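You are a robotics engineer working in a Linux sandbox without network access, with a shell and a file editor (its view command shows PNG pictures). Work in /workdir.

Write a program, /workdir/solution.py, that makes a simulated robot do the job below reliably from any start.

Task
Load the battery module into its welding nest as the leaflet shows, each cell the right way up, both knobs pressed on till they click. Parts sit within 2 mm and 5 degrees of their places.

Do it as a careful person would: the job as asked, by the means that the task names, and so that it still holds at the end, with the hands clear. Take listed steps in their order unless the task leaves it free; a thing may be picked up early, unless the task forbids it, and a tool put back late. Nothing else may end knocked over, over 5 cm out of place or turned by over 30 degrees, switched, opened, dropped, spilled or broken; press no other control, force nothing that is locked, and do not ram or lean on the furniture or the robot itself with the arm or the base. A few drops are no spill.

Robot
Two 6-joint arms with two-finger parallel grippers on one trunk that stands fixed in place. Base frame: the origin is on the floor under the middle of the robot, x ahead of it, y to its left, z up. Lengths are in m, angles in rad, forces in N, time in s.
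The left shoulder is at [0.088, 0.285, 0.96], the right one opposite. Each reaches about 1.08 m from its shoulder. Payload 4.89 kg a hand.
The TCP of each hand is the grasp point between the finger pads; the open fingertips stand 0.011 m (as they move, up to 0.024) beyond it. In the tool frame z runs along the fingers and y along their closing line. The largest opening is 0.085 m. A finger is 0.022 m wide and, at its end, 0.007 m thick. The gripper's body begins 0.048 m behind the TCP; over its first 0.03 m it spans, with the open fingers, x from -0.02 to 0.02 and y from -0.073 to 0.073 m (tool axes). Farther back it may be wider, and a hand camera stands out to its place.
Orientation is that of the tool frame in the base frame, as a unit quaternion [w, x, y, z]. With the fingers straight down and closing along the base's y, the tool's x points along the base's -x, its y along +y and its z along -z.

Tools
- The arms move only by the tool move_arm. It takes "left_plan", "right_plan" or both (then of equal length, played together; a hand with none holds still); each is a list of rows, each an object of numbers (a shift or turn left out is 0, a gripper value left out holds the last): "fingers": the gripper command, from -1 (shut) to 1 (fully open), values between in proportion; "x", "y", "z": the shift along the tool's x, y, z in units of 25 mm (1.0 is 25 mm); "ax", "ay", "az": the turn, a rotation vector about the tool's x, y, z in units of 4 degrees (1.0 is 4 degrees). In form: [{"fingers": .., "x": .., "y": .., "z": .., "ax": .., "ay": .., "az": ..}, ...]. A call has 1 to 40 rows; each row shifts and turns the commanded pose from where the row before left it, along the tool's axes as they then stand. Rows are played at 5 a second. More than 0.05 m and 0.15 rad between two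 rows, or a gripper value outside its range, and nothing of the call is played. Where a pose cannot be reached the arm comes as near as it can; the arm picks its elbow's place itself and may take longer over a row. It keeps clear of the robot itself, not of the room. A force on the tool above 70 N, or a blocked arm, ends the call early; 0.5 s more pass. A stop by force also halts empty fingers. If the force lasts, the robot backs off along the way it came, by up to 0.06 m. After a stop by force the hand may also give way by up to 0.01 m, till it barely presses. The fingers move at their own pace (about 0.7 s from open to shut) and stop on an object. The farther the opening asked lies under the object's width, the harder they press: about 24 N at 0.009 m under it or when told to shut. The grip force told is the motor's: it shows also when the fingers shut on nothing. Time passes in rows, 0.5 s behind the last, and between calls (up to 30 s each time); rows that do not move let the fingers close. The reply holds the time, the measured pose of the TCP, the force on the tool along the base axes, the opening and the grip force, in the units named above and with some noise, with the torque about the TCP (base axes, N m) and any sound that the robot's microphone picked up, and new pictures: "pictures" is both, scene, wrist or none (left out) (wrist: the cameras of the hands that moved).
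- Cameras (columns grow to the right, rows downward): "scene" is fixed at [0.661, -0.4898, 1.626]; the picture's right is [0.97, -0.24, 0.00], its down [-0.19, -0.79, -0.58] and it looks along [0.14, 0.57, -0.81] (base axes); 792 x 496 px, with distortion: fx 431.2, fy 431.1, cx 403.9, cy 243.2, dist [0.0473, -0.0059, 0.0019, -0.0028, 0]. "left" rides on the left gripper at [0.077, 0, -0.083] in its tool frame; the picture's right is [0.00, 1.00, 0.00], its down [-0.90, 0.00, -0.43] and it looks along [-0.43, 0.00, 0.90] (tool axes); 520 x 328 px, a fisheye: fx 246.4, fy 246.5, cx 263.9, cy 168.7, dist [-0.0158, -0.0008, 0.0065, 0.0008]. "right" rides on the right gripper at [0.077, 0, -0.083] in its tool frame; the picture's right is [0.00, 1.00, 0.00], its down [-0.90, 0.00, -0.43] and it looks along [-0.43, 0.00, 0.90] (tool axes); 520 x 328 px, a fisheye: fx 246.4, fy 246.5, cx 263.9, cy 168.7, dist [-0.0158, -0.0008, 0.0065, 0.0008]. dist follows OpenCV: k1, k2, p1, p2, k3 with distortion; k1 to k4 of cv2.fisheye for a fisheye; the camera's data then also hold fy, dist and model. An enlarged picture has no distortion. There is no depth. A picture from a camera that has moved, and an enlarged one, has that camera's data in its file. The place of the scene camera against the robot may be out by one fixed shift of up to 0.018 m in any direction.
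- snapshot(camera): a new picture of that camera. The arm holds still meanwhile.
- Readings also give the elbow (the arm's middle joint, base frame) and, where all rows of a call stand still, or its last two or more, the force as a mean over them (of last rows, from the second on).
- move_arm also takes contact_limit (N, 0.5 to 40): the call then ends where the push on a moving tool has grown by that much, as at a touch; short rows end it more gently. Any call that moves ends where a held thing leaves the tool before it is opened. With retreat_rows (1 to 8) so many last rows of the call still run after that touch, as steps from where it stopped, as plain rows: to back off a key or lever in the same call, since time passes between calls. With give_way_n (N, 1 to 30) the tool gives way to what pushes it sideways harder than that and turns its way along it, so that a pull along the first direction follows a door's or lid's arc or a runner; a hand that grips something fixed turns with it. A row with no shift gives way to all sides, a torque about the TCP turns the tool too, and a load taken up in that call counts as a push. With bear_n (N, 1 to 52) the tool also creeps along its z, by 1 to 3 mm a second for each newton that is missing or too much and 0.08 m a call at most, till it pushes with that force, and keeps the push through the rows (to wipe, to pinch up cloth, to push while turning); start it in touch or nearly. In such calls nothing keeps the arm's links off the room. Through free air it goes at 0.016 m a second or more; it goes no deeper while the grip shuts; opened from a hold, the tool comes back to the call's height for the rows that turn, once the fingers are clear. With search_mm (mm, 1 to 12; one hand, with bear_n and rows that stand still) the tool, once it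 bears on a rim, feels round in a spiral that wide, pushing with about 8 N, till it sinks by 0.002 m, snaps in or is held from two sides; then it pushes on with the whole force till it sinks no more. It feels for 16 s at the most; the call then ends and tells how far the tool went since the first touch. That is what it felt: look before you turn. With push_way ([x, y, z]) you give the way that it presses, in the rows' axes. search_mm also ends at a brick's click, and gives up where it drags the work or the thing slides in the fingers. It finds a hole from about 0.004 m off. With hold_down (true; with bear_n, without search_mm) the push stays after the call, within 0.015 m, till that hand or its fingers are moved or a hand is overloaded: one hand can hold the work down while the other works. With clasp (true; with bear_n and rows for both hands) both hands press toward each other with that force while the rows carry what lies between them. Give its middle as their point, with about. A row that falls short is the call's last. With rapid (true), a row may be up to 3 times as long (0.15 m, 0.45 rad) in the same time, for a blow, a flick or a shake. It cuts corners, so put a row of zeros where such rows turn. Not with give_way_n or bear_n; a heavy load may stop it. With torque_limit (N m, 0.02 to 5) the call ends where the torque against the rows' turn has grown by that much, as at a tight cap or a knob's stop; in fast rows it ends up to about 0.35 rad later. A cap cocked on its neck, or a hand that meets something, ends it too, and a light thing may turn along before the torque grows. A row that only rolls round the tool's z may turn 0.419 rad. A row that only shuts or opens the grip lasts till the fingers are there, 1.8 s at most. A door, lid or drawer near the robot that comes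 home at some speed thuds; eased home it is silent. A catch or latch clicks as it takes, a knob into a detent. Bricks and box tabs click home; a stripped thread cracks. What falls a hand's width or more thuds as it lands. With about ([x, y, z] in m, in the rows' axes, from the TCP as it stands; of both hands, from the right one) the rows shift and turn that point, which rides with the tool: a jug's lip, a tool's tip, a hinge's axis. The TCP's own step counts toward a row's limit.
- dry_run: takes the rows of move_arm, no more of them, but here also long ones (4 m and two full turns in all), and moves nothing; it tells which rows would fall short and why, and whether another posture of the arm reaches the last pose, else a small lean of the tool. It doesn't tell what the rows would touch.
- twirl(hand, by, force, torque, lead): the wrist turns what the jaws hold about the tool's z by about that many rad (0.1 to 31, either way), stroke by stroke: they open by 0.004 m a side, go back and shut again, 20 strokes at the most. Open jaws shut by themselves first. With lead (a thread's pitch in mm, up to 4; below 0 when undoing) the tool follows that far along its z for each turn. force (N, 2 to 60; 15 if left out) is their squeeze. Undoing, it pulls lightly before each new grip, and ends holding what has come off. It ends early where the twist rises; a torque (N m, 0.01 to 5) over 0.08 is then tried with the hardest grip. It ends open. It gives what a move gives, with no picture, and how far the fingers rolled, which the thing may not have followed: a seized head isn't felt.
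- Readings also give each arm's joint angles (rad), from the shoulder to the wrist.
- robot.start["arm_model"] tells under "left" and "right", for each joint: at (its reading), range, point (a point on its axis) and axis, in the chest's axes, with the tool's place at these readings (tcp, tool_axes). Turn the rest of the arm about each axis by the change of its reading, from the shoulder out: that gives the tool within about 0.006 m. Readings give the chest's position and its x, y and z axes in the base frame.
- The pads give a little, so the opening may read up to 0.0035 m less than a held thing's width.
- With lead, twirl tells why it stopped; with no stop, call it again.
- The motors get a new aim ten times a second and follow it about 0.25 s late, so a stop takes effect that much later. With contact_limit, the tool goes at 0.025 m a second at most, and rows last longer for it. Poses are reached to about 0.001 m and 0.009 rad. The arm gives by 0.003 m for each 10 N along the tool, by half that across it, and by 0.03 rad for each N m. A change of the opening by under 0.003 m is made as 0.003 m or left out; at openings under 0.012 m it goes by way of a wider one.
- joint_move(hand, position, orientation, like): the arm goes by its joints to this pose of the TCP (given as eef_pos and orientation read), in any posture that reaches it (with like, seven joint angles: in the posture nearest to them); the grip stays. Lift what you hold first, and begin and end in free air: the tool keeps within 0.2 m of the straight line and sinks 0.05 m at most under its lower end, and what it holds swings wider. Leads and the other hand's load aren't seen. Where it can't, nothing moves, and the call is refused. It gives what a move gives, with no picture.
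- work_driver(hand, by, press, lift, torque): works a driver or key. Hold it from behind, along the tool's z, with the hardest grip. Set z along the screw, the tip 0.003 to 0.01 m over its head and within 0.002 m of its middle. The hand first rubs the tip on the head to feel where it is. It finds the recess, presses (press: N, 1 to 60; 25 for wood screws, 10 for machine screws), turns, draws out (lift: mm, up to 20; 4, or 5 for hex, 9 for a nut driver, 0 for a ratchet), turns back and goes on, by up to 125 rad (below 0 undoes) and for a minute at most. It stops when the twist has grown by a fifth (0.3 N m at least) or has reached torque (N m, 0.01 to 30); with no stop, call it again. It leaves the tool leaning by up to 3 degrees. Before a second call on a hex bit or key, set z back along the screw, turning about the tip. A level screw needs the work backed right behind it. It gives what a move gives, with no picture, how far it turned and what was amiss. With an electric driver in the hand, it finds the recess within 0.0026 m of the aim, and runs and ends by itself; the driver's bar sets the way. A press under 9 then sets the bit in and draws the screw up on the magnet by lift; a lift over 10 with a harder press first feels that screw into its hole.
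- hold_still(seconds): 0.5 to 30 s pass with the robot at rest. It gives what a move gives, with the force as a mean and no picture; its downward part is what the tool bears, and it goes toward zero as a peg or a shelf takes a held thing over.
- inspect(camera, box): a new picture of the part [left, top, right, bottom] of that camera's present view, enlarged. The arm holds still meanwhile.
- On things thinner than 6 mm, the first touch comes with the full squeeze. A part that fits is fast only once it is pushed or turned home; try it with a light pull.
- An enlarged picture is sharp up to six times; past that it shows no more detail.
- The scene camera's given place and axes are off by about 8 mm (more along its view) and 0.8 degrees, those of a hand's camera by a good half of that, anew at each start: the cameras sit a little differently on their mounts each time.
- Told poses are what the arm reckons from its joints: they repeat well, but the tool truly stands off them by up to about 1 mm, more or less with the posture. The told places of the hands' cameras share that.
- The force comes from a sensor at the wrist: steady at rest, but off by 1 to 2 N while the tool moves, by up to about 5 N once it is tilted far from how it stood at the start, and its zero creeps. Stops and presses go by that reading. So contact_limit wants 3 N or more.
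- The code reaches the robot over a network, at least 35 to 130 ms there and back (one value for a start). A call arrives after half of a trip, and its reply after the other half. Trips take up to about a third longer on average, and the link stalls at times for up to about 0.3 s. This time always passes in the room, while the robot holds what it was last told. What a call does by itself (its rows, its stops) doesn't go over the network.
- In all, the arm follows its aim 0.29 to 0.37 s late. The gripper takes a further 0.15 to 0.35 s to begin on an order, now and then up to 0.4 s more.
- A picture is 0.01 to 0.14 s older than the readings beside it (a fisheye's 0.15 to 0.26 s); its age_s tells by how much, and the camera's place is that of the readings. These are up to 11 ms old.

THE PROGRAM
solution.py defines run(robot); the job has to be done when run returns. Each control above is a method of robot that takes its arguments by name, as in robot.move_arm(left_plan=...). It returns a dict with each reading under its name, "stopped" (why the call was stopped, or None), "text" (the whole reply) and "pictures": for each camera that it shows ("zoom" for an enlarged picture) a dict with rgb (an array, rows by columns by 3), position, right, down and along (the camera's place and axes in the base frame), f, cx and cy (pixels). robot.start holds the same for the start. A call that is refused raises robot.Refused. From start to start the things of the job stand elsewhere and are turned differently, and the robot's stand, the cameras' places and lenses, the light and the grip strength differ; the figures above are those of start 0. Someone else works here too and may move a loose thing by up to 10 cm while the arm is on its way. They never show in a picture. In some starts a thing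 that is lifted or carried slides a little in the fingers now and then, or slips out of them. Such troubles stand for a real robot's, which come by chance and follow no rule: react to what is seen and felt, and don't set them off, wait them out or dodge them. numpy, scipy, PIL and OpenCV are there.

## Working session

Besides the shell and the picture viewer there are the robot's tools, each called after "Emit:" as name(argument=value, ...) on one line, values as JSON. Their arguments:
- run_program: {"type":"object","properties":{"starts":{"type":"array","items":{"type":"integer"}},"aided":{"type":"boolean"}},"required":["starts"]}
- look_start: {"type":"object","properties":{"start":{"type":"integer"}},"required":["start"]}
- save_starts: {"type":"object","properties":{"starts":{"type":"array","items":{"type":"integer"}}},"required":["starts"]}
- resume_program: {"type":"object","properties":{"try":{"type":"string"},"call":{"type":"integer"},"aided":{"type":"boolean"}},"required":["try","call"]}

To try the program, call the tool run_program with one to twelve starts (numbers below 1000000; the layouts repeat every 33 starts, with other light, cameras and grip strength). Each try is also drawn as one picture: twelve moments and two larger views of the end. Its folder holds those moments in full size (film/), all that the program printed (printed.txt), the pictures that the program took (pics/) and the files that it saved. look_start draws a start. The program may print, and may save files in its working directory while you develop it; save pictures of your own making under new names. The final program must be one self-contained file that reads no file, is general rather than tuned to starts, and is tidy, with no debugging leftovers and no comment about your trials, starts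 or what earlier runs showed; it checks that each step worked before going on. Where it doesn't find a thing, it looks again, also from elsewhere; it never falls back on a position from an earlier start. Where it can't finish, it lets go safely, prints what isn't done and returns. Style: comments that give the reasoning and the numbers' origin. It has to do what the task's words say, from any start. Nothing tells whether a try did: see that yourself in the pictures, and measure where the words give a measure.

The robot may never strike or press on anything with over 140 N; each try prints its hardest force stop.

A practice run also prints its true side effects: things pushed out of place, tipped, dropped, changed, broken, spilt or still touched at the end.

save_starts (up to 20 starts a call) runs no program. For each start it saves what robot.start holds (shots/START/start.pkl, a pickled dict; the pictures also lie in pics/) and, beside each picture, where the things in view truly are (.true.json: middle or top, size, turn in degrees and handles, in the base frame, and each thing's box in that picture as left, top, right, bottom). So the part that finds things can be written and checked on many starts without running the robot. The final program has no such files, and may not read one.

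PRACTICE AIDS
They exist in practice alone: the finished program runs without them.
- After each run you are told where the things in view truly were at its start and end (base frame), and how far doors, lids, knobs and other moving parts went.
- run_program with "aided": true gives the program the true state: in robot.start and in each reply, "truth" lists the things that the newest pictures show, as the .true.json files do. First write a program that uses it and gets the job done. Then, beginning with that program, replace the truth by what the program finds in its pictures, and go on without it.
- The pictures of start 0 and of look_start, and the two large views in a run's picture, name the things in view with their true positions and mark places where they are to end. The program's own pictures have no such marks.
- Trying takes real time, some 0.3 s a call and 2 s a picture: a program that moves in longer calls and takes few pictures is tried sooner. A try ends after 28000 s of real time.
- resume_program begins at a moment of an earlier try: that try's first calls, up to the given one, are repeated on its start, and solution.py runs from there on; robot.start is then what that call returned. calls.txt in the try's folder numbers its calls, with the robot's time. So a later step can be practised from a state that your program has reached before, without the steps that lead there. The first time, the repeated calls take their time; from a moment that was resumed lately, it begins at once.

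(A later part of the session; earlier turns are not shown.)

```bash
cd /workdir && cat dev/i_job.py
```

```text
# ----------------------------------------------------------------------------------------------
# Choosing the way for each part.
# ----------------------------------------------------------------------------------------------

# Costs of a way: an easy one is under the first; over the second, the arm is at its limits or has hardly any room.
FAIR, AWKWARD = 5, 7
# The tilts at which the small things are set down: those from which they can go to their place, and those halfway.
SET_DOWN = {CELL: ((0, 180), (90,)), KNOB: ((0,), (90,)),
            BRIDGE: ((0, 55, 68, 76), (180,)), TERMINAL: ((0, 30, -55, -67), (90, -152))}
DROPS = np.arange(4) * 3 * MM   # where the fingertips meet the table first, a thing is let go that high


class Planner:
    def __init__(self, arms, bench, places):
        self.arms, self.bench, self.places = arms, bench, places

    def next_place(self, shape):
        return next(place for place in self.places if place.shape is shape and not place.thing)

    def obstacles(self, place, *but):
        """What will be in the way when a place has its turn: the earlier parts will be in the nest by then."""
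        turn = self.places.index(place)
        later = {p.shape for p in self.places[turn:]}
        gone = [t for t in self.bench.loose if t.shape not in later]
        coming = [solid for p in self.places[:turn] if not p.thing for solid in p.shape.at(self.bench.nest @ p.T)]
        return self.bench.solids(*gone, *but) + coming

    def pick(self, arm, grip, thing, solids, limit=np.inf):
        clear = OVER_POSTS if self.bench.on_nest(thing) else HOVER
        return stance(arm, thing.shape, grip, thing.T, solids, grip.opening, clear=clear, limit=limit)

    def picks(self, thing, solids):
        grips = GRIPS[thing.shape] + SPARE_GRIPS.get(thing.shape, [])
        return filter(None, (self.pick(arm, grip, thing, solids) for arm in self.arms for grip in grips))

    def put(self, arm, grip, place, solids, limit=np.inf):
        T = self.bench.nest @ place.T
        return stance(arm, place.shape, grip, T, solids, grip.release, place.gaps, OVER_POSTS, limit)

    def way(self, thing, place, solids, limit=np.inf):
        """How a thing gets to its place: (cost, stances), by one hand or, to turn it over, by both. Or None."""
        grips, ways = GRIPS[place.shape], []
        pick = lambda arm, grip, limit: self.pick(arm, grip, thing, solids, limit)
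        put = lambda arm, grip, limit: self.put(arm, grip, place, solids, limit)
        for arm, other in (self.arms, self.arms[::-1]):
            if thing.T[2, 2] * place.T[2, 2] > -0.5:
                ways.append(cheapest(arm, grips, pick, put, limit=limit))
            else:
                first = cheapest(arm, grips, pick, limit=limit)
                second = first and cheapest(other, grips, put, limit=limit - first[0])
                ways.append(second and (first[0] + second[0], first[1] + second[1]))
            limit = min(limit, ways[-1][0]) if ways[-1] else limit
        return min(filter(None, ways), key=lambda way: way[0], default=None)

    def reachable(self, thing, place):
        """Whether there will be a fair way at the place's turn, also if the thing lies 4 mm from where it was seen."""
        poses = (pose(error) @ thing.T for error in around(np.zeros(3), 4 * MM))
        return all(self.way(Thing(thing.shape, T, "loose"), place, self.obstacles(place, thing), FAIR) for T in poses)

    def direct(self, things, place):
        """The best of these things to take straight to the place, with the stances; or None."""
        # Cells that change hands are taken from the far left, which leaves the middle ones for either hand.
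        bias = lambda t: 6 * (max(t.T[1, 3] for t in things) - t.T[1, 3]) if place.T[2, 2] < 0 else 0
        best, limit = None, np.inf
        for thing in sorted(things, key=bias):
            way = self.way(thing, place, self.obstacles(place, thing), limit - bias(thing))
            if way:
                best, limit = (thing, *way[1], place), way[0] + bias(thing)
        return best

    def spots(self, thing, rest, shunned=()):
        """Poses on the bare table with room round them, those before the nest first, and well apart."""
        bench, nest, taken = self.bench, self.bench.nest, []
        solids = bench.solids(thing) + [block((-125, 125), (-70, 70), (-15, 100)).at(nest), *shunned]
        solids += [solid.grown(0.03) for _, bump in bench.bumps for solid in bump]
        yaws = range(0, 360 // (len(thing.shape.turns) if abs(rest[2, 2]) > 0.5 else 1), 45)
        grid = itertools.product(np.arange(bench.front + 0.05, 0.98, 0.02), nest[1, 3] + np.arange(-0.48, 0.49, 0.02))
        for x, y in sorted(grid, key=lambda s: np.hypot(s[0] - 0.74, 0.5 * (s[1] - nest[1, 3]))):
            if (any(np.hypot(x - a, y - b) < 0.07 for a, b in taken)
                    or distance(np.array([[x, y, TABLE]]), solids)[0] < 0.03):
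                continue
            for yaw in yaws:
                T = flat(x, y, TABLE, yaw_of(nest) + yaw * DEG) @ rest
                points = thing.shape.skin(T, 0.02)
                if points[:, 0].min() > bench.front + 0.035 and room(points, np.full(len(points), 0.02), solids) > 0:
                    taken.append((x, y))
                    yield T

    def tilts(self, place):
        ready, halfway = SET_DOWN.get(place.shape, ((0, 180), ()))
        return ready[::1 if place.T[2, 2] > 0 else -1], halfway   # a cell had best stand as it is to go in

    def detour(self, thing, place, shunned=(), origin=None):
        """Stances that take a thing to a spot on the table from which it can go on to its place; or None."""
        shape, but = thing.shape, origin or thing
        solids = self.bench.solids(but)
        picks = sorted(self.picks(thing, solids), key=lambda pick: pick.cost + pick.grip.cost)
        ready, halfway = self.tilts(place)
        for tilt in ready + (() if origin else halfway):
            rest = tipped(shape, tilt)
            handy = [pick for pick in picks   # those that will still point down with the thing at that tilt
                     if min((rest @ turned @ pick.grip.G)[2, 2] for turned in shape.turns) < -0.45]
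            for T in itertools.islice(self.spots(but, rest, shunned), 30 * bool(handy)):
                puts = ((pick, stance(pick.arm, shape, pick.grip, T, solids, pick.grip.release, DROPS, limit=2.5))
                        for pick in handy[:25])
                stances = next((pair for pair in puts if pair[1]), None)
                moved = Thing(shape, toppled(shape, T), "loose")
                if stances and (self.way(moved, place, self.obstacles(place, but), AWKWARD) if tilt in ready
                                else self.detour(moved, place, origin=thing)):
                    return (thing, *stances, None)
        return None

    def stroke(self, thing, tips, along, length):
        """Stances between which shut fingers, starting at the point tips, push a thing this far; or None."""
        solids, path = self.bench.solids(thing), [pose(along * s) @ thing.T for s in np.linspace(0, length, 12)]
        azimuth = np.arctan2(along[1], along[0]) / DEG
        for pitch, heading, arm in itertools.product(PITCHES, (90, -90, 0, 180, 45, -45, 135, -135), self.arms):
            grip = grip_from_above(*tips / MM, azimuth + heading, pitch, 0, 0, axes=inv(thing.T))
            steps = ((T, arm.model.joints(T @ grip.G)) for T in [*path, raised(thing.T, HOVER - TABLE)])
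            if all(q is not None and hand_room(arm, T @ grip.G, q, 0, solids + thing.shape.at(T)) > 0
                   for T, q in steps):
                return (thing, *(Stance(arm, grip, T, 0, 0, EZ, HOVER - TABLE) for T in (path[0], path[-1])), None)
        return None

    def shove(self, thing):
        """A stroke that pushes a small thing into the open, where the fingers have no room round it; or None."""
        bench, shape = self.bench, thing.shape
        solids, skin, middle = bench.solids(thing), shape.skin(thing.T), shape.middle(thing.T)
        ground = skin[:, 2].min()
        if shape not in RESTS or skin[:, 2].max() > ground + 0.03:   # a standing cell would fall over
            return None
        azimuths = sorted(range(0, 360, 15), key=lambda a: abs(a - 180))   # toward the robot first
        for length, azimuth in itertools.product((0.04, 0.07, 0.11, 0.16), azimuths):
            along = spin(EZ, azimuth * DEG)[:3, 0]
            path = [skin + along * s for s in np.linspace(0, length, 12)[1:]]
            if (distance(path[-1], solids).min() < 6 * MM or path[-1][:, 0].min() < bench.front + 0.03
                    or any(distance(points + 2 * MM * EZ, solids).min() < 0 for points in path)):
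                continue
            x, y, _ = middle + along * (((skin - middle) @ along).min() - 0.017)   # 4 mm clear of the shut fingers
            move = self.stroke(thing, np.array([x, y, ground + 1.5 * MM]), along, length)
            if move and any(pick.cost < 3 for pick in self.picks(Thing(shape, move[2].T, "loose"), solids)):
                return move
        return None

    def tip(self, thing):
        """A stroke that tips a long part from its long side back onto its underside; or None."""
        body, along = thing.shape.solids[0].at(thing.T), -unit(thing.T[:3, 2] * (1, 1, 0))
        middle, skin = body.T[:3, 3], body.skin(4 * MM)
        on_its_side = thing.shape in LONG_PARTS and abs(thing.T[2, 1]) >= 0.5
        if not on_its_side or middle[0] + 0.05 * along[0] < self.bench.front + 0.02:
            return None
        low = min(skin[:, 2].max() - 0.014, TABLE + 0.04)   # pushed this high, it tips before it slides
        back = ((skin[skin[:, 2] > low - 4 * MM] - middle) @ along).min()
        # It falls by itself within 55 mm of the touch; the fingers start up to 12 mm clear of it.
        strokes = (self.stroke(thing, np.r_[(middle + along * (back - clear))[:2], low], along, length)
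                   for clear in (0.025, 0.017) for length in (0.075, 0.05, 0.03))
        return next(filter(None, strokes), None)

    def moves(self, place):
        """What may be done next, the best first: (thing, pick, put, the place if it goes there), or None."""
        bench = self.bench
        things = bench.of(place.shape, "loose")
        # First what has fallen over or onto the nest, and what the growing stack would put out of reach.
        yield from map(self.tip, bench.loose)
        for thing in sorted(filter(bench.on_nest, bench.loose), key=lambda t: -t.T[2, 3]):
            yield self.detour(thing, self.next_place(thing.shape)) or self.shove(thing)
        for thing in bench.loose:
            last = [p for p in self.places if p.shape is thing.shape and not p.thing][-1]
            if last is not place and not thing.safe:
                thing.safe = not bench.by_nest(thing) or self.reachable(thing, last)
                yield None if thing.safe else self.detour(thing, last)
        yield self.direct(things, place)
        for thing in things:
            yield self.detour(thing, place)
        for thing in things:   # its neighbours have to make room, if that helps
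            if not any(self.picks(thing, bench.solids(*bench.loose))):
                continue
            shunned = [solid.grown(0.06) for solid in thing.solids]
            for other in sorted(bench.loose, key=lambda t: apart(t.T, thing.T))[1:]:
                if distance(other.shape.skin(other.T), shunned).min() < 0:
                    yield self.detour(other, self.next_place(other.shape), shunned)
        yield from map(self.shove, things)

    def next_move(self, place):
        return next(filter(None, self.moves(place)), None)


# ----------------------------------------------------------------------------------------------
# The job.
# ----------------------------------------------------------------------------------------------

# Where a part stops on a rim, it is tried again this far aside (mm, in the nest's axes).
NUDGES = [(0, 0), (0, 0), (1, 0), (-1, 0), (0, 1), (0, -1), (1.5, 1.5), (-1.5, -1.5), (1.5, -1.5), (-1.5, 1.5)]


class Job(Hands):
    places = ()

    @property
    def undone(self):
        return [place for place in self.places if not place.thing]

    @property
    def planner(self):
        return Planner(self.arms, self.bench, self.places)

    def prepare(self):
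        pads = [self.measure_fingers(arm) for arm in self.arms]
        self.survey()
        if not self.bench.of(NEST):
            raise Mishap("the nest wasn't found")
        for arm, seen in zip(self.arms[::-1], pads[::-1]):
            pictures = self.measure_nest(arm, seen)
            self.bench.of(NEST)[0].T = arm.nest
        marks = [apply(arm.nest, np.array([(x + side, -39, 0) for side in (-8, 8)]) * MM) for x in COLUMNS]
        redness = [max(tints(p.colours(mark))["red"].min() for p in pictures) for mark in marks]
        note("marks", np.round(redness, 2))   # DEV
        self.places = places(np.array(redness) > 0.5)

    def fetch(self, thing, pick):
        """Takes up a thing. Returns False if the close look shows that another grip is needed."""
        arm = pick.arm
        note("fetch", thing.shape.name, where(thing.T), arm.name, grip_text(pick))   # DEV
        for _ in range(3):
            self.travel(arm, pick.tool(pick.rise), pick.grip.opening)
            self.sight(arm, thing)
            pick = eased(functools.partial(self.planner.pick, arm, pick.grip, thing), self.bench.solids(thing))
            if not pick:
                return False
            step = offset(arm.T, pick.tool(pick.rise))
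            if np.linalg.norm(step[:3]) < 8 * MM and np.linalg.norm(step[3:]) < 8 * DEG:
                self.grasp(pick, thing)
                self.lift(pick)
                return True
        return False

    def set_down(self, put):
        arm, thing = put.arm, put.arm.load
        note("set down", where(put.T), arm.name, grip_text(put))   # DEV
        self.travel(arm, put.tool(put.rise))
        with contextlib.suppress(Mishap):   # however it sits in the fingers, it is lowered till it touches
            self.sight_load(arm)
        put.grip = arm.grip
        arm.feel([put.tool(h) for h in heights(put.rise, -0.01, [put.gap])], TOUCH)
        # A touch well over the table means that something stands there; if so at two spots, the load hangs low.
        if put.height() > put.gap + 0.012 and thing not in dict(self.bench.bumps):
            self.bench.bumps.append((thing, thing.shape.at(put.T)))
            self.lift(put)
            raise Mishap(f"the {thing.shape.name} met something over the table")
        self.let_go(put)
        thing.safe = True
        if thing.shape in BARS and tilt_of(put.T) > 20 * DEG:
            thing.certainty = 0
        self.sight(arm, thing)

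    def push(self, thing, start, end):
        arm = start.arm
        note("shove", where(start.T), "to", where(end.T), arm.name)   # DEV
        self.travel(arm, start.tool(start.rise), 0)
        arm.feel([start.tool(h) for h in heights(start.rise, 0, [0])], TOUCH)
        if start.height() < 3 * MM:
            arm.feel(straight(arm.T, end.tool(start.height()), 5 * MM), 2 * TOUCH)
        arm.move(straight(arm.T, raised(arm.T, start.rise - start.height()), 0.015))
        thing.T, thing.trust = end.T, GUESSED
        self.survey()

    def aim(self, arm, place):
        put = eased(functools.partial(self.planner.put, arm, arm.grip, place), self.bench.solids())
        if not put:
            raise Mishap(f"the {place.shape.name} has slid too far in the fingers")
        put.T = arm.nest @ inv(self.bench.nest) @ put.T
        return put

    def line_up(self, arm, place):
        """The stance for the place, from how the load and the nest show right now."""
        if place.shape in BARS:   # copper hardly shows against the orange frame; touch tells if a bar has slid
            picture = arm.look(around(arm.T[:3, 3] - 0.04 * EZ, 0.06))
        else:
            picture = self.sight_load(arm, self.bench.solids())
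        if place.shape not in LONG_PARTS:   # a long part hides the nest, which is therefore sighted beforehand
            self.sight_stack(arm, picture, self.body(arm)[-len(place.shape.solids):])
        return self.aim(arm, place)

    def thread(self, put, place):
        """From just over its guide down to its seat. Returns whether the load got there, and level."""
        arm, unloaded = put.arm, put.arm.wrench
        arm.heard = ""
        if place.shape in LONG_PARTS:   # the posts' chamfers lie 2.5 to 4 mm under their tops
            self.lower(put, place.entry - np.array([2.5, 3.5, 4.5, 6.5]) * MM, unloaded)
            before = arm.grip.G
            self.sight_load(arm, self.bench.solids())
            put.grip = arm.grip
            if put.height() > place.entry - 4 * MM or np.linalg.norm(offset(before, arm.grip.G)[3:]) > 1.2 * DEG:
                return False
        else:
            self.lower(put, [max(place.entry - 2.5 * MM, put.gap)], unloaded)
        if place.shape in BARS:   # a bay's walls have no chamfer: the bar either hangs free in it or bears on a wall
            note("bar height %.1f" % (put.height() / MM), np.round(arm.wrench - unloaded, 2))   # DEV
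            if put.height() > put.gap + 0.4 * MM:
                self.lower(put, [put.gap], unloaded)
            note("bar height %.1f" % (put.height() / MM), np.round(arm.wrench - unloaded, 2))   # DEV
            return (arm.wrench - unloaded)[2] < 2 and put.height() < put.gap + 1.2 * MM
        levels = np.arange(put.height() - 0.022, put.gap + 0.008, -0.022)
        self.lower(put, [*levels, put.gap or -3 * MM], unloaded)
        note("height %.1f gap %.1f" % (put.height() / MM, put.gap / MM), "off", step_text(offset(put.tool(put.height()), arm.T)))   # DEV
        return self.click(put) if place.shape is KNOB else put.height() < put.gap + 2.5 * MM

    def click(self, put):
        """Presses a knob, harder each time, till it is heard to click; a push fit takes 30 N at the most."""
        arm = put.arm
        for force in (12, 22, 32):
            if "snap" in arm.heard or "click" in arm.heard:
                return True
            if put.height() > 6 * MM:   # it stands on the post's top
                return False
            arm.feel([pose(-put.up * h) @ arm.T for h in np.arange(1, 20) * 0.7 * MM], force)
            note("knob height %.1f" % (put.height() / MM), arm.heard)   # DEV
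        return "snap" in arm.heard or "click" in arm.heard

    def insert(self, arm, place):
        put = self.aim(arm, place)
        note("put", place.name, arm.name, grip_text(put))   # DEV
        self.travel(arm, put.tool(put.rise))
        put = self.line_up(arm, place)
        above = place.entry + 4 * MM
        for attempt, nudged in enumerate(NUDGES[:6] if place.shape in BARS else NUDGES):
            if attempt:
                back_up = heights(above + 5 * MM, put.height())[-2::-1]
                arm.feel([pose(put.up * (h - put.height())) @ arm.T for h in back_up], 20)
            if attempt or put.rise > above + 0.02:
                if arm.feel(straight(arm.T, put.tool(above + 5 * MM), 5 * MM), TOUCH) and not attempt:
                    raise Mishap(f"the {place.shape.name} met something over its place")
                put = self.line_up(arm, place)
            put.T = pose(arm.nest[:3, :2] @ nudged * MM) @ put.T
            arm.feel(straight(arm.T, put.tool(above), 3 * MM), TOUCH, rests=3)
            if self.thread(put, place):
                break
        else:
            raise Mishap(f"the {place.shape.name} doesn't go in")
        thing = arm.load
        self.let_go(put)
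        thing.trust = GUESSED   # till it has been seen there
        self.check(place, thing)

    def check(self, place, thing):
        """Looks whether a thing sits in its place. If not, it will be taken out again like anything on the nest."""
        fit = self.sight_place(place, thing)
        if not fit:
            raise Mishap(f"the {place.shape.name} doesn't sit right in its place")
        if place.shape is UPPER:   # a bar that lay the other way round would have been missed by the fingers
            T, certainty = which_way(fit, [fit.sets[0].picture], self.bench.solids(thing))
            note("which way", T is fit.T, certainty)   # DEV
            if T is not fit.T and certainty > SURE:
                thing.T, thing.trust = T, SEEN
                return
        thing.T, thing.state, place.thing = self.bench.nest @ place.T, "placed", thing

    def step(self, place):
        """One move toward filling a place."""
        things = self.bench.of(place.shape, "loose")
        if not things:
            raise Mishap(f"no {place.shape.name} was found")
        move = self.planner.next_move(place)
        if not move:
            things[0].trust = GUESSED   # a pose from afar may be wrong enough to hide a way
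            raise Mishap(f"no way was found to bring the {place.shape.name} to its place")
        thing, pick, put, place = move
        if pick.grip.width == 0 and thing.trust != EXAMINED:
            thing.trust = GUESSED
            return self.survey()
        if thing.certainty < SURE:
            return self.sight_from_the_side(thing)
        if pick.grip.width == 0:
            return self.push(thing, pick, put)
        if place and place.shape in LONG_PARTS:
            self.travel(put.arm, put.tool(put.rise), WIDE_OPEN)
            self.sight_stack(put.arm, put.arm.look(NEST.skin(self.bench.nest, 1)))
        if pick.arm is not put.arm:
            exchange = meeting(pick.arm, put.arm, thing.shape, pick.grip, put.grip, self.bench.solids())
            if not exchange:
                raise Mishap("the hands find no place to meet")
        if not self.fetch(thing, pick):
            return
        if pick.arm is not put.arm:
            self.hand_over(*exchange)
            if thing.shape is UPPER:   # which way round it lies didn't show from below
                thing.certainty = 0
                return self.put_aside(put.arm)
        self.insert(put.arm, place) if place else self.set_down(put)

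    def put_aside(self, arm):
        thing, grip, planner = arm.load, arm.grip, self.planner
        for tilt in itertools.chain(*planner.tilts(planner.next_place(thing.shape))):
            for T in itertools.islice(planner.spots(thing, tipped(thing.shape, tilt)), 30):
                put = stance(arm, thing.shape, grip, T, self.bench.solids(), grip.release, DROPS, limit=3.5)
                if put:
                    return self.set_down(put)
        raise Impasse(f"there is no room to put the {thing.shape.name} down")

    def recover(self, place):
        """Clears the hands and finds everything anew. What was lost over its place may have dropped right into it."""
        for arm in self.arms:
            if arm.load:
                self.put_aside(arm)
        for thing in self.bench.loose:
            if thing.trust == GUESSED:
                self.bench.drop(thing)
        T = self.bench.nest @ place.T
        self.survey(Thing(place.shape, T, "loose"))
        # A knob has to be heard, and a bar with one edge on its bay's wall looks all but seated: these go in anew.
        for thing in self.bench.of(place.shape, "loose") if place.shape not in (KNOB, *BARS) else ():
            if thing.matches(T, 5 * MM, 12 * DEG):
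                with contextlib.suppress(Mishap):
                    self.check(place, thing)

    def work(self):
        """Fills the places in order; it gives up on one after 8 mishaps or 30 moves."""
        moves, mishaps, upset = 0, 0, False
        while not self.places or self.undone:
            left = len(self.undone)
            try:
                if not self.places:
                    self.prepare()
                elif upset:
                    self.recover(self.undone[0])
                else:
                    checkpoint(self)   # DEV
                    self.step(self.undone[0])
                moves, upset = moves + 1, False
            except (Mishap, self.robot.Refused) as mishap:
                print(f"Trying again: {mishap}")
                note("MISHAP", mishap)   # DEV
                mishaps, upset = mishaps + 1, True
            if len(self.undone) != left:
                moves, mishaps = 0, 0
            if moves >= 30 or mishaps >= 8:
                raise Impasse("too many tries")

    def withdraw(self):
        """Leaves both hands empty and clear of the table."""
        for arm in self.arms:
            with contextlib.suppress(Mishap, Impasse, self.robot.Refused):
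                if arm.load:
                    self.put_aside(arm)
            with contextlib.suppress(Mishap, self.robot.Refused):
                if arm.load:   # with no better spot, it is lowered till it rests on something
                    top = arm.T
                    arm.feel(straight(top, raised(top, TABLE - top[2, 3]), 3 * MM), TOUCH)
                    arm.fingers(arm.grip.release)
                    arm.load = None
                    arm.move(straight(arm.T, top, 0.02))
        for arm in sorted(self.arms, key=lambda arm: arm.T[2, 3]):
            with contextlib.suppress(Mishap, self.robot.Refused):
                self.travel(arm, arm.home, alone=False)


def run(robot):
    robot = watch(robot)   # DEV
    job = Job(robot)
    restore(job)   # DEV
    try:
        job.work()
        print("The module is loaded and both knobs have clicked.")
    except Exception as reason:   # an impasse or anything unforeseen: the hands must still end empty and clear
        if "dev stop" in str(reason): return   # DEV
        print(f"Stopped: {reason}. Not done: {', '.join(place.name for place in job.undone) or 'the whole job'}.")
        note("IMPASSE", __import__("traceback").format_exc())   # DEV
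    job.withdraw()
```

```bash
cd /workdir && cat dev/g_plan.py; sed -n 152,190p dev/e_finding.py
```

```text
# ----------------------------------------------------------------------------------------------
# Planning: how to grip a thing, how the arm stands for it, and which way it travels.
# ----------------------------------------------------------------------------------------------

HOVER = TABLE + 0.088   # hand and load travel at least this high: 18 mm over a standing cell
OVER_POSTS = TABLE + NEST_THICKNESS + POST_HEIGHT + 0.016
LINK_RADIUS = 0.07


class Grip:
    """How the hand sits on a part: G is the tool's pose in the part's axes."""

    def __init__(self, G, width, play, cost=0.0):
        self.G, self.width, self.cost = G, width, cost
        # Orders under 12 mm go by way of a wider opening, which there may be no room for.
        self.opening, self.release = (max(width + extra, 12.5 * MM) for extra in (2 * play, 6.5 * MM))

    def holds(self, opening):
        """Whether shut fingers have the part between them; the pads give by up to 3.5 mm."""
        return max(self.width - 4.5 * MM, self.width / 2) < opening < self.width + 1.5 * MM

    def slipped(self, G):
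        return Grip(G, self.width, (self.opening - self.width) / 2)


def grip_from_above(x, y, low, heading, pitch, width, play, cost=0.0, axes=np.eye(4)):
    """The pads meet over (x, y), with the fingertips' lowest corner at the height low (mm, degrees)."""
    G = pointing_down(heading * DEG, pitch * DEG)
    sine, cosine = abs(np.sin(pitch * DEG)), np.cos(pitch * DEG)
    tip = np.r_[(x, y) + 6 * G[:2, 2], low + max(8 * sine, 11 * sine - 3 * cosine)] * MM
    G[:3, 3] = tip - fingertip(width * MM) * G[:3, 2]
    return Grip(axes @ G, width * MM, play * MM, cost + (pitch / 25) ** 2)


PITCHES = (0, 10, -10, 20, -20, 30, -30, 40, -37)   # leaning the hand adds reach, and lifts the camera over a post
FINE_PITCHES = range(-35, 41, 5)   # behind the nest, the reach and the stack leave only a few degrees


def grips_across(lows, headings=(0,)):
    """A long part is held across its 56 mm, as near its middle as posts and neighbours allow."""
    return [grip_from_above(x, 0, low, heading, pitch, 56, play, (x / 35) ** 2 + extra + (play < 6))
            for x in range(-50, 51, 10) for low, extra in lows for heading in headings for pitch in PITCHES
            for play in (6, 3.5)]


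def grips_upside_down(shape, low):
    """Off the middle, which is left to the other hand."""
    return [grip_from_above(x, 0, low, heading, pitch, 56, play, play < 6, inv(tipped(shape, 180)))
            for x in (-34, 34) for heading in (0, 180) for pitch in PITCHES for play in (6, 3.5)]


def grips_on_end(length, depth, diameter, axes=np.eye(4)):
    return [grip_from_above(0, 0, length - depth, 0, pitch, diameter, play, play < 6, axes)
            for pitch in PITCHES for play in (6, 3.5)]


GRIPS = {
    # On the rails the fingers can reach past the plate's 4 mm; on the table they must stop short.
    PLATE: grips_across([(-2.5, 0), (0.9, 0.6), (1.8, 2)]),
    LOWER: grips_across([(4, 0), (10, 1)]) + grips_upside_down(LOWER, 39),
    UPPER: grips_across([(1.5, 0), (4, 1)], (0, 180)) + grips_upside_down(UPPER, 3),
    MASK: grips_across([(8, 0), (13, 1)]) + grips_upside_down(MASK, 0.9),
    # A cell is held by its last 13 mm: then it is 6 mm into its pocket with the fingers above its neighbours.
    CELL: grips_on_end(70, 13, 21) + grips_on_end(70, 13, 21, tipped(CELL, 180)),
    KNOB: grips_on_end(22.5, 18, 22) + grips_on_end(22.5, 12, 22),
    BRIDGE: [grip_from_above(0, y, 4, 90, pitch, 8, 5, abs(y) / 10) for y in (0, -10, 10) for pitch in FINE_PITCHES],
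    # The tab will stand 12 mm from a post, so the fingers take it near one end.
    TERMINAL: [grip_from_above(10.5, side * y, 4, heading, pitch, 2, 5, (y - 10) / 3)
               for y in (11, 13, 15, 17) for side in (-1, 1) for heading in (90, -90) for pitch in PITCHES]
    + [grip_from_above(7, 0, 4.7, heading, pitch, 28, 4, 0.5) for heading in (0, 180) for pitch in FINE_PITCHES],
}


def grips_to_roll(shape, tilts, width, alongs=(0,)):
    """A hand that leans one way to take a tipped thing, and the other way to leave it, rolls it upright."""
    return [grip_from_above(x, 0, low, heading, pitch, width, play, extra + (play < 6) - 0.9 * (pitch / 25) ** 2,
                            inv(tipped(shape, tilt)))
            for tilt in tilts for x in alongs for heading in (0, 180)
            for pitch in (0, 20, -20, 35, -35, 45, -45, 53, 60)
            for low, extra in ((2, 0), (5, 1)) for play in (6, 3.5)]


def grips_to_shift(shape, tilt, width):
    """At right angles to those: they only take it to where there is room."""
    return [grip_from_above(0, 0, 3.5, heading, pitch, width, 4, 2, inv(tipped(shape, tilt)))
            for heading in (90, -90) for pitch in PITCHES]


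# These serve only to take a thing to a better spot on the table.
SPARE_GRIPS = {
    LOWER: [grip_from_above(80, 0, 33, heading, pitch, 19, 7, 3)   # by a sleeve
            for heading in range(0, 360, 20) for pitch in PITCHES + (50,)],
    CELL: grips_to_roll(CELL, [90], 21, (0, 15, -15)) + grips_to_shift(CELL, 90, 70),
    KNOB: grips_to_roll(KNOB, [90, 180], 22) + grips_to_shift(KNOB, 90, 22.5),
    # By the ends of its ridge, a bridge is held too loosely to be lined up with its bay.
    BRIDGE: grips_to_roll(BRIDGE, [153, 180], 48) + grips_to_shift(BRIDGE, 180, 48)
    + [grip_from_above(0, 0, low, 0, pitch, 48, 4, 2 + low / 5) for low in (1.5, 5.5) for pitch in FINE_PITCHES],
    TERMINAL: grips_to_roll(TERMINAL, [90, -152], 48) + grips_to_shift(TERMINAL, 90, 2),
}


@functools.lru_cache
def hand_points(opening_mm):
    """Points on the hand, each with the distance it should keep; the less exact the model, the larger."""
    opening = opening_mm * MM
    groups = ((finger_solids(opening), 4, 0.7), (linkage_solids(opening) + PALM, 8, 2), (HOUSINGS, 12, 6))
    skins = [np.vstack([solid.skin(spacing * MM) for solid in solids]) for solids, spacing, _ in groups]
    return np.vstack(skins), np.concatenate([np.full(len(s), g[2] * MM) for s, g in zip(skins, groups)])


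def link_points(arm, q):
    """Middles of balls that hold the forearm and the wrist."""
    elbow, first, second, third, tool = arm.model.links(q)
    return np.vstack([np.linspace(elbow, first, 6), second, third, third + 0.05 * tool[:3, 2]])


def body_solids(arm, T, q, opening):
    balls = [Solid(pose(p), (LINK_RADIUS,) * 3, True) for p in link_points(arm, q)]
    return balls + [solid.at(T) for solid in finger_solids(opening) + linkage_solids(opening) + PALM + HOUSINGS]


def room(points, margins, solids, enough=0.015):
    """The least distance, beyond their margins, from the points to the solids."""
    low, high = (points - margins[:, None]).min(axis=0) - enough, (points + margins[:, None]).max(axis=0) + enough
    least = enough
    for solid in solids:
        reach = np.abs(solid.T[:3, :3]) @ solid.half
        if (solid.T[:3, 3] + reach > low).all() and (solid.T[:3, 3] - reach < high).all():
            least = min(least, (solid.distance(points) - margins).min())
    return least


def link_room(arm, q, solids):
    links = link_points(arm, q)
    return min(room(links, np.full(len(links), LINK_RADIUS), solids), links[:, 2].min() - LINK_RADIUS - TABLE - 0.015)


def hand_room(arm, T, q, opening, solids):
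    points, margins = hand_points(round(opening / MM))
    points = apply(T, points)
    if (points[:, 2] - margins).min() < TABLE:
        return -1.0
    return min(room(points, margins, solids), link_room(arm, q, solids))


def strain(q, near):
    """How awkward a posture is: a stretched elbow, a wrist near its ends, a long way from the posture near."""
    return (2 * ramp(q[2], 0.8, 0.42) + ramp(abs(q[5]), 2.5, 2.95) + ramp(abs(q[4] - np.pi / 2), 0.9, 1.3)
            + 0.12 * np.abs(q - near).sum())


def postures(arm, shape, grip, T, near, steepest=1.0):
    """The ways in which the arm can have this grip on a part at T: (cost, pose of the part, joints), best first."""
    poses = (T @ turned for turned in shape.turns)
    found = [(P, arm.model.joints(P @ grip.G)) for P in poses if P[2, :3] @ grip.G[:3, 2] <= steepest]
    return sorted(((strain(q, near), P, q) for P, q in found if q is not None), key=lambda item: item[0])


class Stance:
    """A hand at a part that rests at T. It comes and goes along up, and lets go gap above the part's rest."""

    def __init__(self, arm, grip, T, cost, gap, up, rise):
        self.arm, self.grip, self.T, self.cost, self.gap, self.up, self.rise = arm, grip, T, cost, gap, up, rise

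    def tool(self, height=0.0):
        return pose(self.up * height) @ self.T @ self.grip.G

    def height(self):
        """How far above the part's rest the hand stands now."""
        return (self.arm.T - self.tool())[:3, 3] @ self.up


def stance(arm, shape, grip, T, solids, opening, gaps=(0.0,), clear=HOVER, limit=np.inf):
    """The best stance for a grip, from which the part can rise to the height clear; None if none is below limit."""
    best, depth = None, clear - shape.skin(T, 1)[:, 2].min()
    for cost, P, q in postures(arm, shape, grip, T, arm.joints, steepest=-0.45):
        if cost >= limit:
            break
        closing = (P @ grip.G)[:3, 1]
        up = unit(EZ - closing[2] * closing)   # along the pads, so that they slide past the part
        if abs(closing[2]) > 0.5 or arm.model.joints(pose(up * depth / up[2]) @ P @ grip.G) is None:
            continue
        for gap in gaps:
            tool = pose(up * gap) @ P @ grip.G
            free = hand_room(arm, tool, q, opening, solids)
            if free > 0 and hand_room(arm, tool, q, grip.width, []) > 0:
                total = cost + 1.5 * max(1 - free / 0.006, 0) ** 2 + gap / 0.012 + 4 * abs(closing[2])
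                if total < limit:
                    best, limit = Stance(arm, grip, P, total, gap, up, depth / up[2]), total
                break
    return best


def eased(step, solids):
    """A stance planned anew after a close look: rather than be given up, it may lose 1 mm of its margins."""
    return step(solids) or step([solid.grown(-MM) for solid in solids])


def cheapest(arm, grips, *steps, limit=np.inf):
    """The grip that is cheapest over all the steps, which give stances: (cost, stances), or None."""
    best = None
    for grip in sorted(grips, key=lambda g: g.cost):
        cost, stances = grip.cost, []
        for step in steps:
            found = step(arm, grip, limit - cost) if cost < limit else None
            if not found:
                break
            cost, stances = cost + found.cost, stances + [found]
        else:
            best, limit = (cost, stances), cost
    return best


def sweep(arm, A, B):
    """Poses from A to B with all joints turning evenly, or None if one is out of reach."""
    a, b = arm.model.joints(A, slack=0.5), arm.model.joints(B, slack=0.05)
    if a is None or b is None:
        return None
    for n in itertools.count(1):
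        poses = [arm.model.forward(a + (b - a) * i / n) for i in range(n + 1)]
        steps = np.array([offset(P, Q) for P, Q in zip(poses, poses[1:])])
        if np.linalg.norm(steps[:, :3], axis=1).max() < 0.045 and np.linalg.norm(steps[:, 3:], axis=1).max() < 0.14:
            return poses[1:-1] + [B]


def route(arm, goal, solids):
    """Poses that take hand and load to the goal clear of everything: directly, else higher or nearer the robot."""
    points, margins = hand_points(round(arm.width / MM))
    if arm.load:
        skin = arm.load.shape.skin(inv(arm.grip.G))
        points, margins = np.vstack([points, skin]), np.r_[margins, np.zeros(len(skin))]
    lowest = lambda T: apply(T, points)[:, 2].min()

    def free(T):
        q = arm.model.joints(T, slack=0.15)
        if q is None:
            return -1.0
        return min(room(apply(T, points), margins, solids), link_room(arm, q, solids), lowest(T) - HOVER + 0.02)

    start = arm.T
    for back, height in itertools.product((0, 0.08, 0.2), (0, 0.89, 0.96, 1.05)):
        A, B = (shift(-back, 0, max(height - lowest(T), 0)) @ T for T in (start, goal))
        across = sweep(arm, A, B)
        if across is None:
            continue
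        # The arm lags by 0.3 s and cuts corners, hence 12 mm of room and a pause at each corner.
        out, in_ = ([] if apart(P, Q) < MM else straight(P, Q) for P, Q in ((start, A), (B, goal)))
        between = [nudge(P, offset(P, Q) / 2) for P, Q in zip([A] + across, across)]
        if (all(free(T) > 0.012 for T in across[:-1] + between)
                and all(free(T) > min(0.012, free(end) - 2 * MM)
                        for leg, end in ((out, start), (in_, goal)) for T in leg)):
            return out + out[-1:] + across + across[-1:] * bool(in_) + in_
    return None


def viewpoint(target, distance, heading, pitch):
    """The tool's pose from which its camera sees the target 13 degrees above the middle, clear of the fingers."""
    T = pointing_down(heading, pitch)
    camera = T @ CAMERA @ spin(EX, 13 * DEG)
    return pose(target - distance * camera[:3, 2] - camera[:3, 3]) @ T


def viewpoints(arm, target, distance, headings, pitches, solids):
    """Those of the viewpoints that the arm can take."""
    for heading, pitch in itertools.product(headings, pitches):
        T = viewpoint(target, distance, heading, pitch * DEG)
        q = arm.model.joints(T)
        if q is not None and hand_room(arm, T, q, WIDE_OPEN, solids) > 0.014:
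            yield T


def around(target, radius):
    return np.asarray(target) + radius * np.vstack([np.eye(3)[:2], -np.eye(3)[:2]])


def meeting(giver, taker, shape, held, wanted, solids):
    """Stances for handing a part over in the air, as low over the table as the wrists allow; or None."""
    end = np.sign(wanted.G[2, 2]) * giver.side   # the part's z lies roughly across the robot
    spins = (0,) if shape.turns is ANY_WAY else range(0, 360 // len(shape.turns), 20)
    homes = {arm: arm.model.joints(arm.home) for arm in (giver, taker)}
    for z in (0.93, 0.98, 1.03, 1.1):
        options = []
        for azimuth, rise, y, roll in itertools.product(range(-45, 46, 15), range(-45, 46, 15), (0, 0.1, -0.1), spins):
            T = (shift(0.72, y, z) @ spin(EZ, azimuth * DEG) @ spin(EX, (rise - 90 * end) * DEG) @ spin(EZ, roll * DEG)
                 @ inv(shape.solids[0].T))
            ways = [[way for way in postures(arm, shape, grip, T, homes[arm])[:4]
                     if link_points(arm, way[2])[:, 2].min() > HOVER + LINK_RADIUS]
                    for arm, grip in ((giver, held), (taker, wanted))]
            options += [(a[0] + b[0], a, b) for a, b in itertools.product(*ways)]
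        for cost, (_, A, qa), (_, B, qb) in sorted(options, key=lambda option: option[0])[:40]:
            # Each hand comes and goes along its own fingers.
            give, take = (Stance(arm, grip, P, cost, 0.0, -(P @ grip.G)[:3, 2], 0.045)
                          for arm, grip, P in ((giver, held, A), (taker, wanted, B)))
            others = {give: [], take: body_solids(giver, give.tool(), qa, held.width)}
            if cost < 3.5 and all(s.arm.model.joints(s.tool(s.rise)) is not None
                                  and hand_room(s.arm, s.tool(s.rise), q, s.grip.opening, solids) > 0.014
                                  and hand_room(s.arm, s.tool(), q, s.grip.opening, solids + others[s]) > 0.002
                                  for s, q in ((give, qa), (take, qb))):
                return give, take
    return None
def long_part(shape, tint, level, spots, tilts, *others, heights=(0, 10), spread=(7, 6, 8, 4), tries=10):
    """A long part lies on the table, on the 10 mm rails or aslant on both; else it may have tumbled."""
    upright = [shift(z=height * MM) for height in heights]
    tumbled = [rest for tilt in tilts for rest in rests(shape, tilt, 1 if tilt == 180 else 2)]
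    return [Pattern(shape, tint, level, spots, HALF_TURN, upright, spread, tries, CONVINCING),
            *(Pattern(shape, *other, HALF_TURN, poses, (7, 4, 6, 4), 16, CONVINCING) for *other, poses in others),
            Pattern(shape, tint, level, spots, HALF_TURN, tumbled, (7, 6, 8, 4), tries, CONVINCING),
            Pattern(shape, tint, level, spots, HALF_TURN, upright + tumbled[:2], (7, 6, 8, 4), tries)]


HALF_TURN, QUARTER_TURN, FACING_ROBOT = np.arange(-180, 0, 4), np.arange(0, 90, 6), np.arange(-130, -49, 2)
LONG_PART, LONG_SIDE = [spot((-92, 92), (-28, 28))], [spot((-92, 92), (-10, 10))]
SQUARE, HALF_SQUARE = [spot((-24, 24), (-24, 24))], [spot((-11, 11), (-24, 24))]
# Large things come first: what they cover is no longer taken for something small of the same colour.
# The later patterns of a kind, for one that has fallen, are tried only while one is missing.
PATTERNS = [
    Pattern(NEST, "red", 15, [spot((x - 10, x + 10), (-7, 7)) for x in COLUMNS[::2]], FACING_ROBOT,
            [shift(0, 39 * MM, NEST_THICKNESS)]),
    Pattern(LEAFLET, "red", 18, [spot((x - 7, x + 7), (-5, 5)) for x in (-37.4, 0, 37.4)], FACING_ROBOT,
            [shift(-100 * MM, -8 * MM, 3 * MM) @ spin(EX, 60.5 * DEG)], (5, 3, 2, 3)),
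    *long_part(PLATE, "green", 12, LONG_PART, [22]),
    *long_part(UPPER, "warm", 20, LONG_PART, [22], ("warm", 48, LONG_SIDE, rests(UPPER, 90, 2))),
    *long_part(LOWER, "dark", 24, LONG_PART, [22, 116, 180],
               # On its side, its sleeves draw the dark patch 10 mm their way.
               ("dark", 24, LONG_PART, [turned @ shift(y=0.01) @ tipped(LOWER, 90) for turned in EITHER_WAY]),
               tries=16),
    *long_part(MASK, "hole", 20, [dot(x, y, 4) for x, y in POCKETS + [(x, 0) for x in POSTS]], [22, 180],
               ("hole", 26, [dot(x, 0.6 * y, 4) for x, y in POCKETS], rests(MASK, 55, 2)),
               ("warm", 18, [dot(x, y, 7) for x, y in POCKETS], rests(MASK, 55, 2) + rests(MASK, 180)),
               heights=[0], spread=(5, 4, 3, 5)),
    Pattern(CELL, "red", 67, [dot(0, 0, 11)], [0], spread=(5, 1, 1, 1)),
    Pattern(CELL, "cell", 11, [spot((-35, 35), (-10.5, 10.5))], HALF_TURN, rests(CELL, 90, 2), (5, 6, 10, 4), 10),
    Pattern(CELL, "red", 67, [dot(0, 0, 11)], [0], spread=(5, 2, 3, 1), tries=10),
    Pattern(CELL, "blue", 35, [dot(0, 0, 11)], [0], rests(CELL, 180), (7, 2, 3, 1), 16),   # its top is bare metal
    Pattern(BRIDGE, "warm", 2, SQUARE, QUARTER_TURN),
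    Pattern(BRIDGE, "warm", 11, SQUARE, QUARTER_TURN, rests(BRIDGE, 180) + rests(BRIDGE, 153, 4), (4, 2, 4, 5)),
    Pattern(TERMINAL, "warm", 2, HALF_SQUARE, HALF_TURN, rests(TERMINAL, 0, 2)),
    Pattern(TERMINAL, "warm", 7, HALF_SQUARE, HALF_TURN, rests(TERMINAL, -152, 2) + rests(TERMINAL, 90, 2),
            (5, 2, 4, 5)),
```

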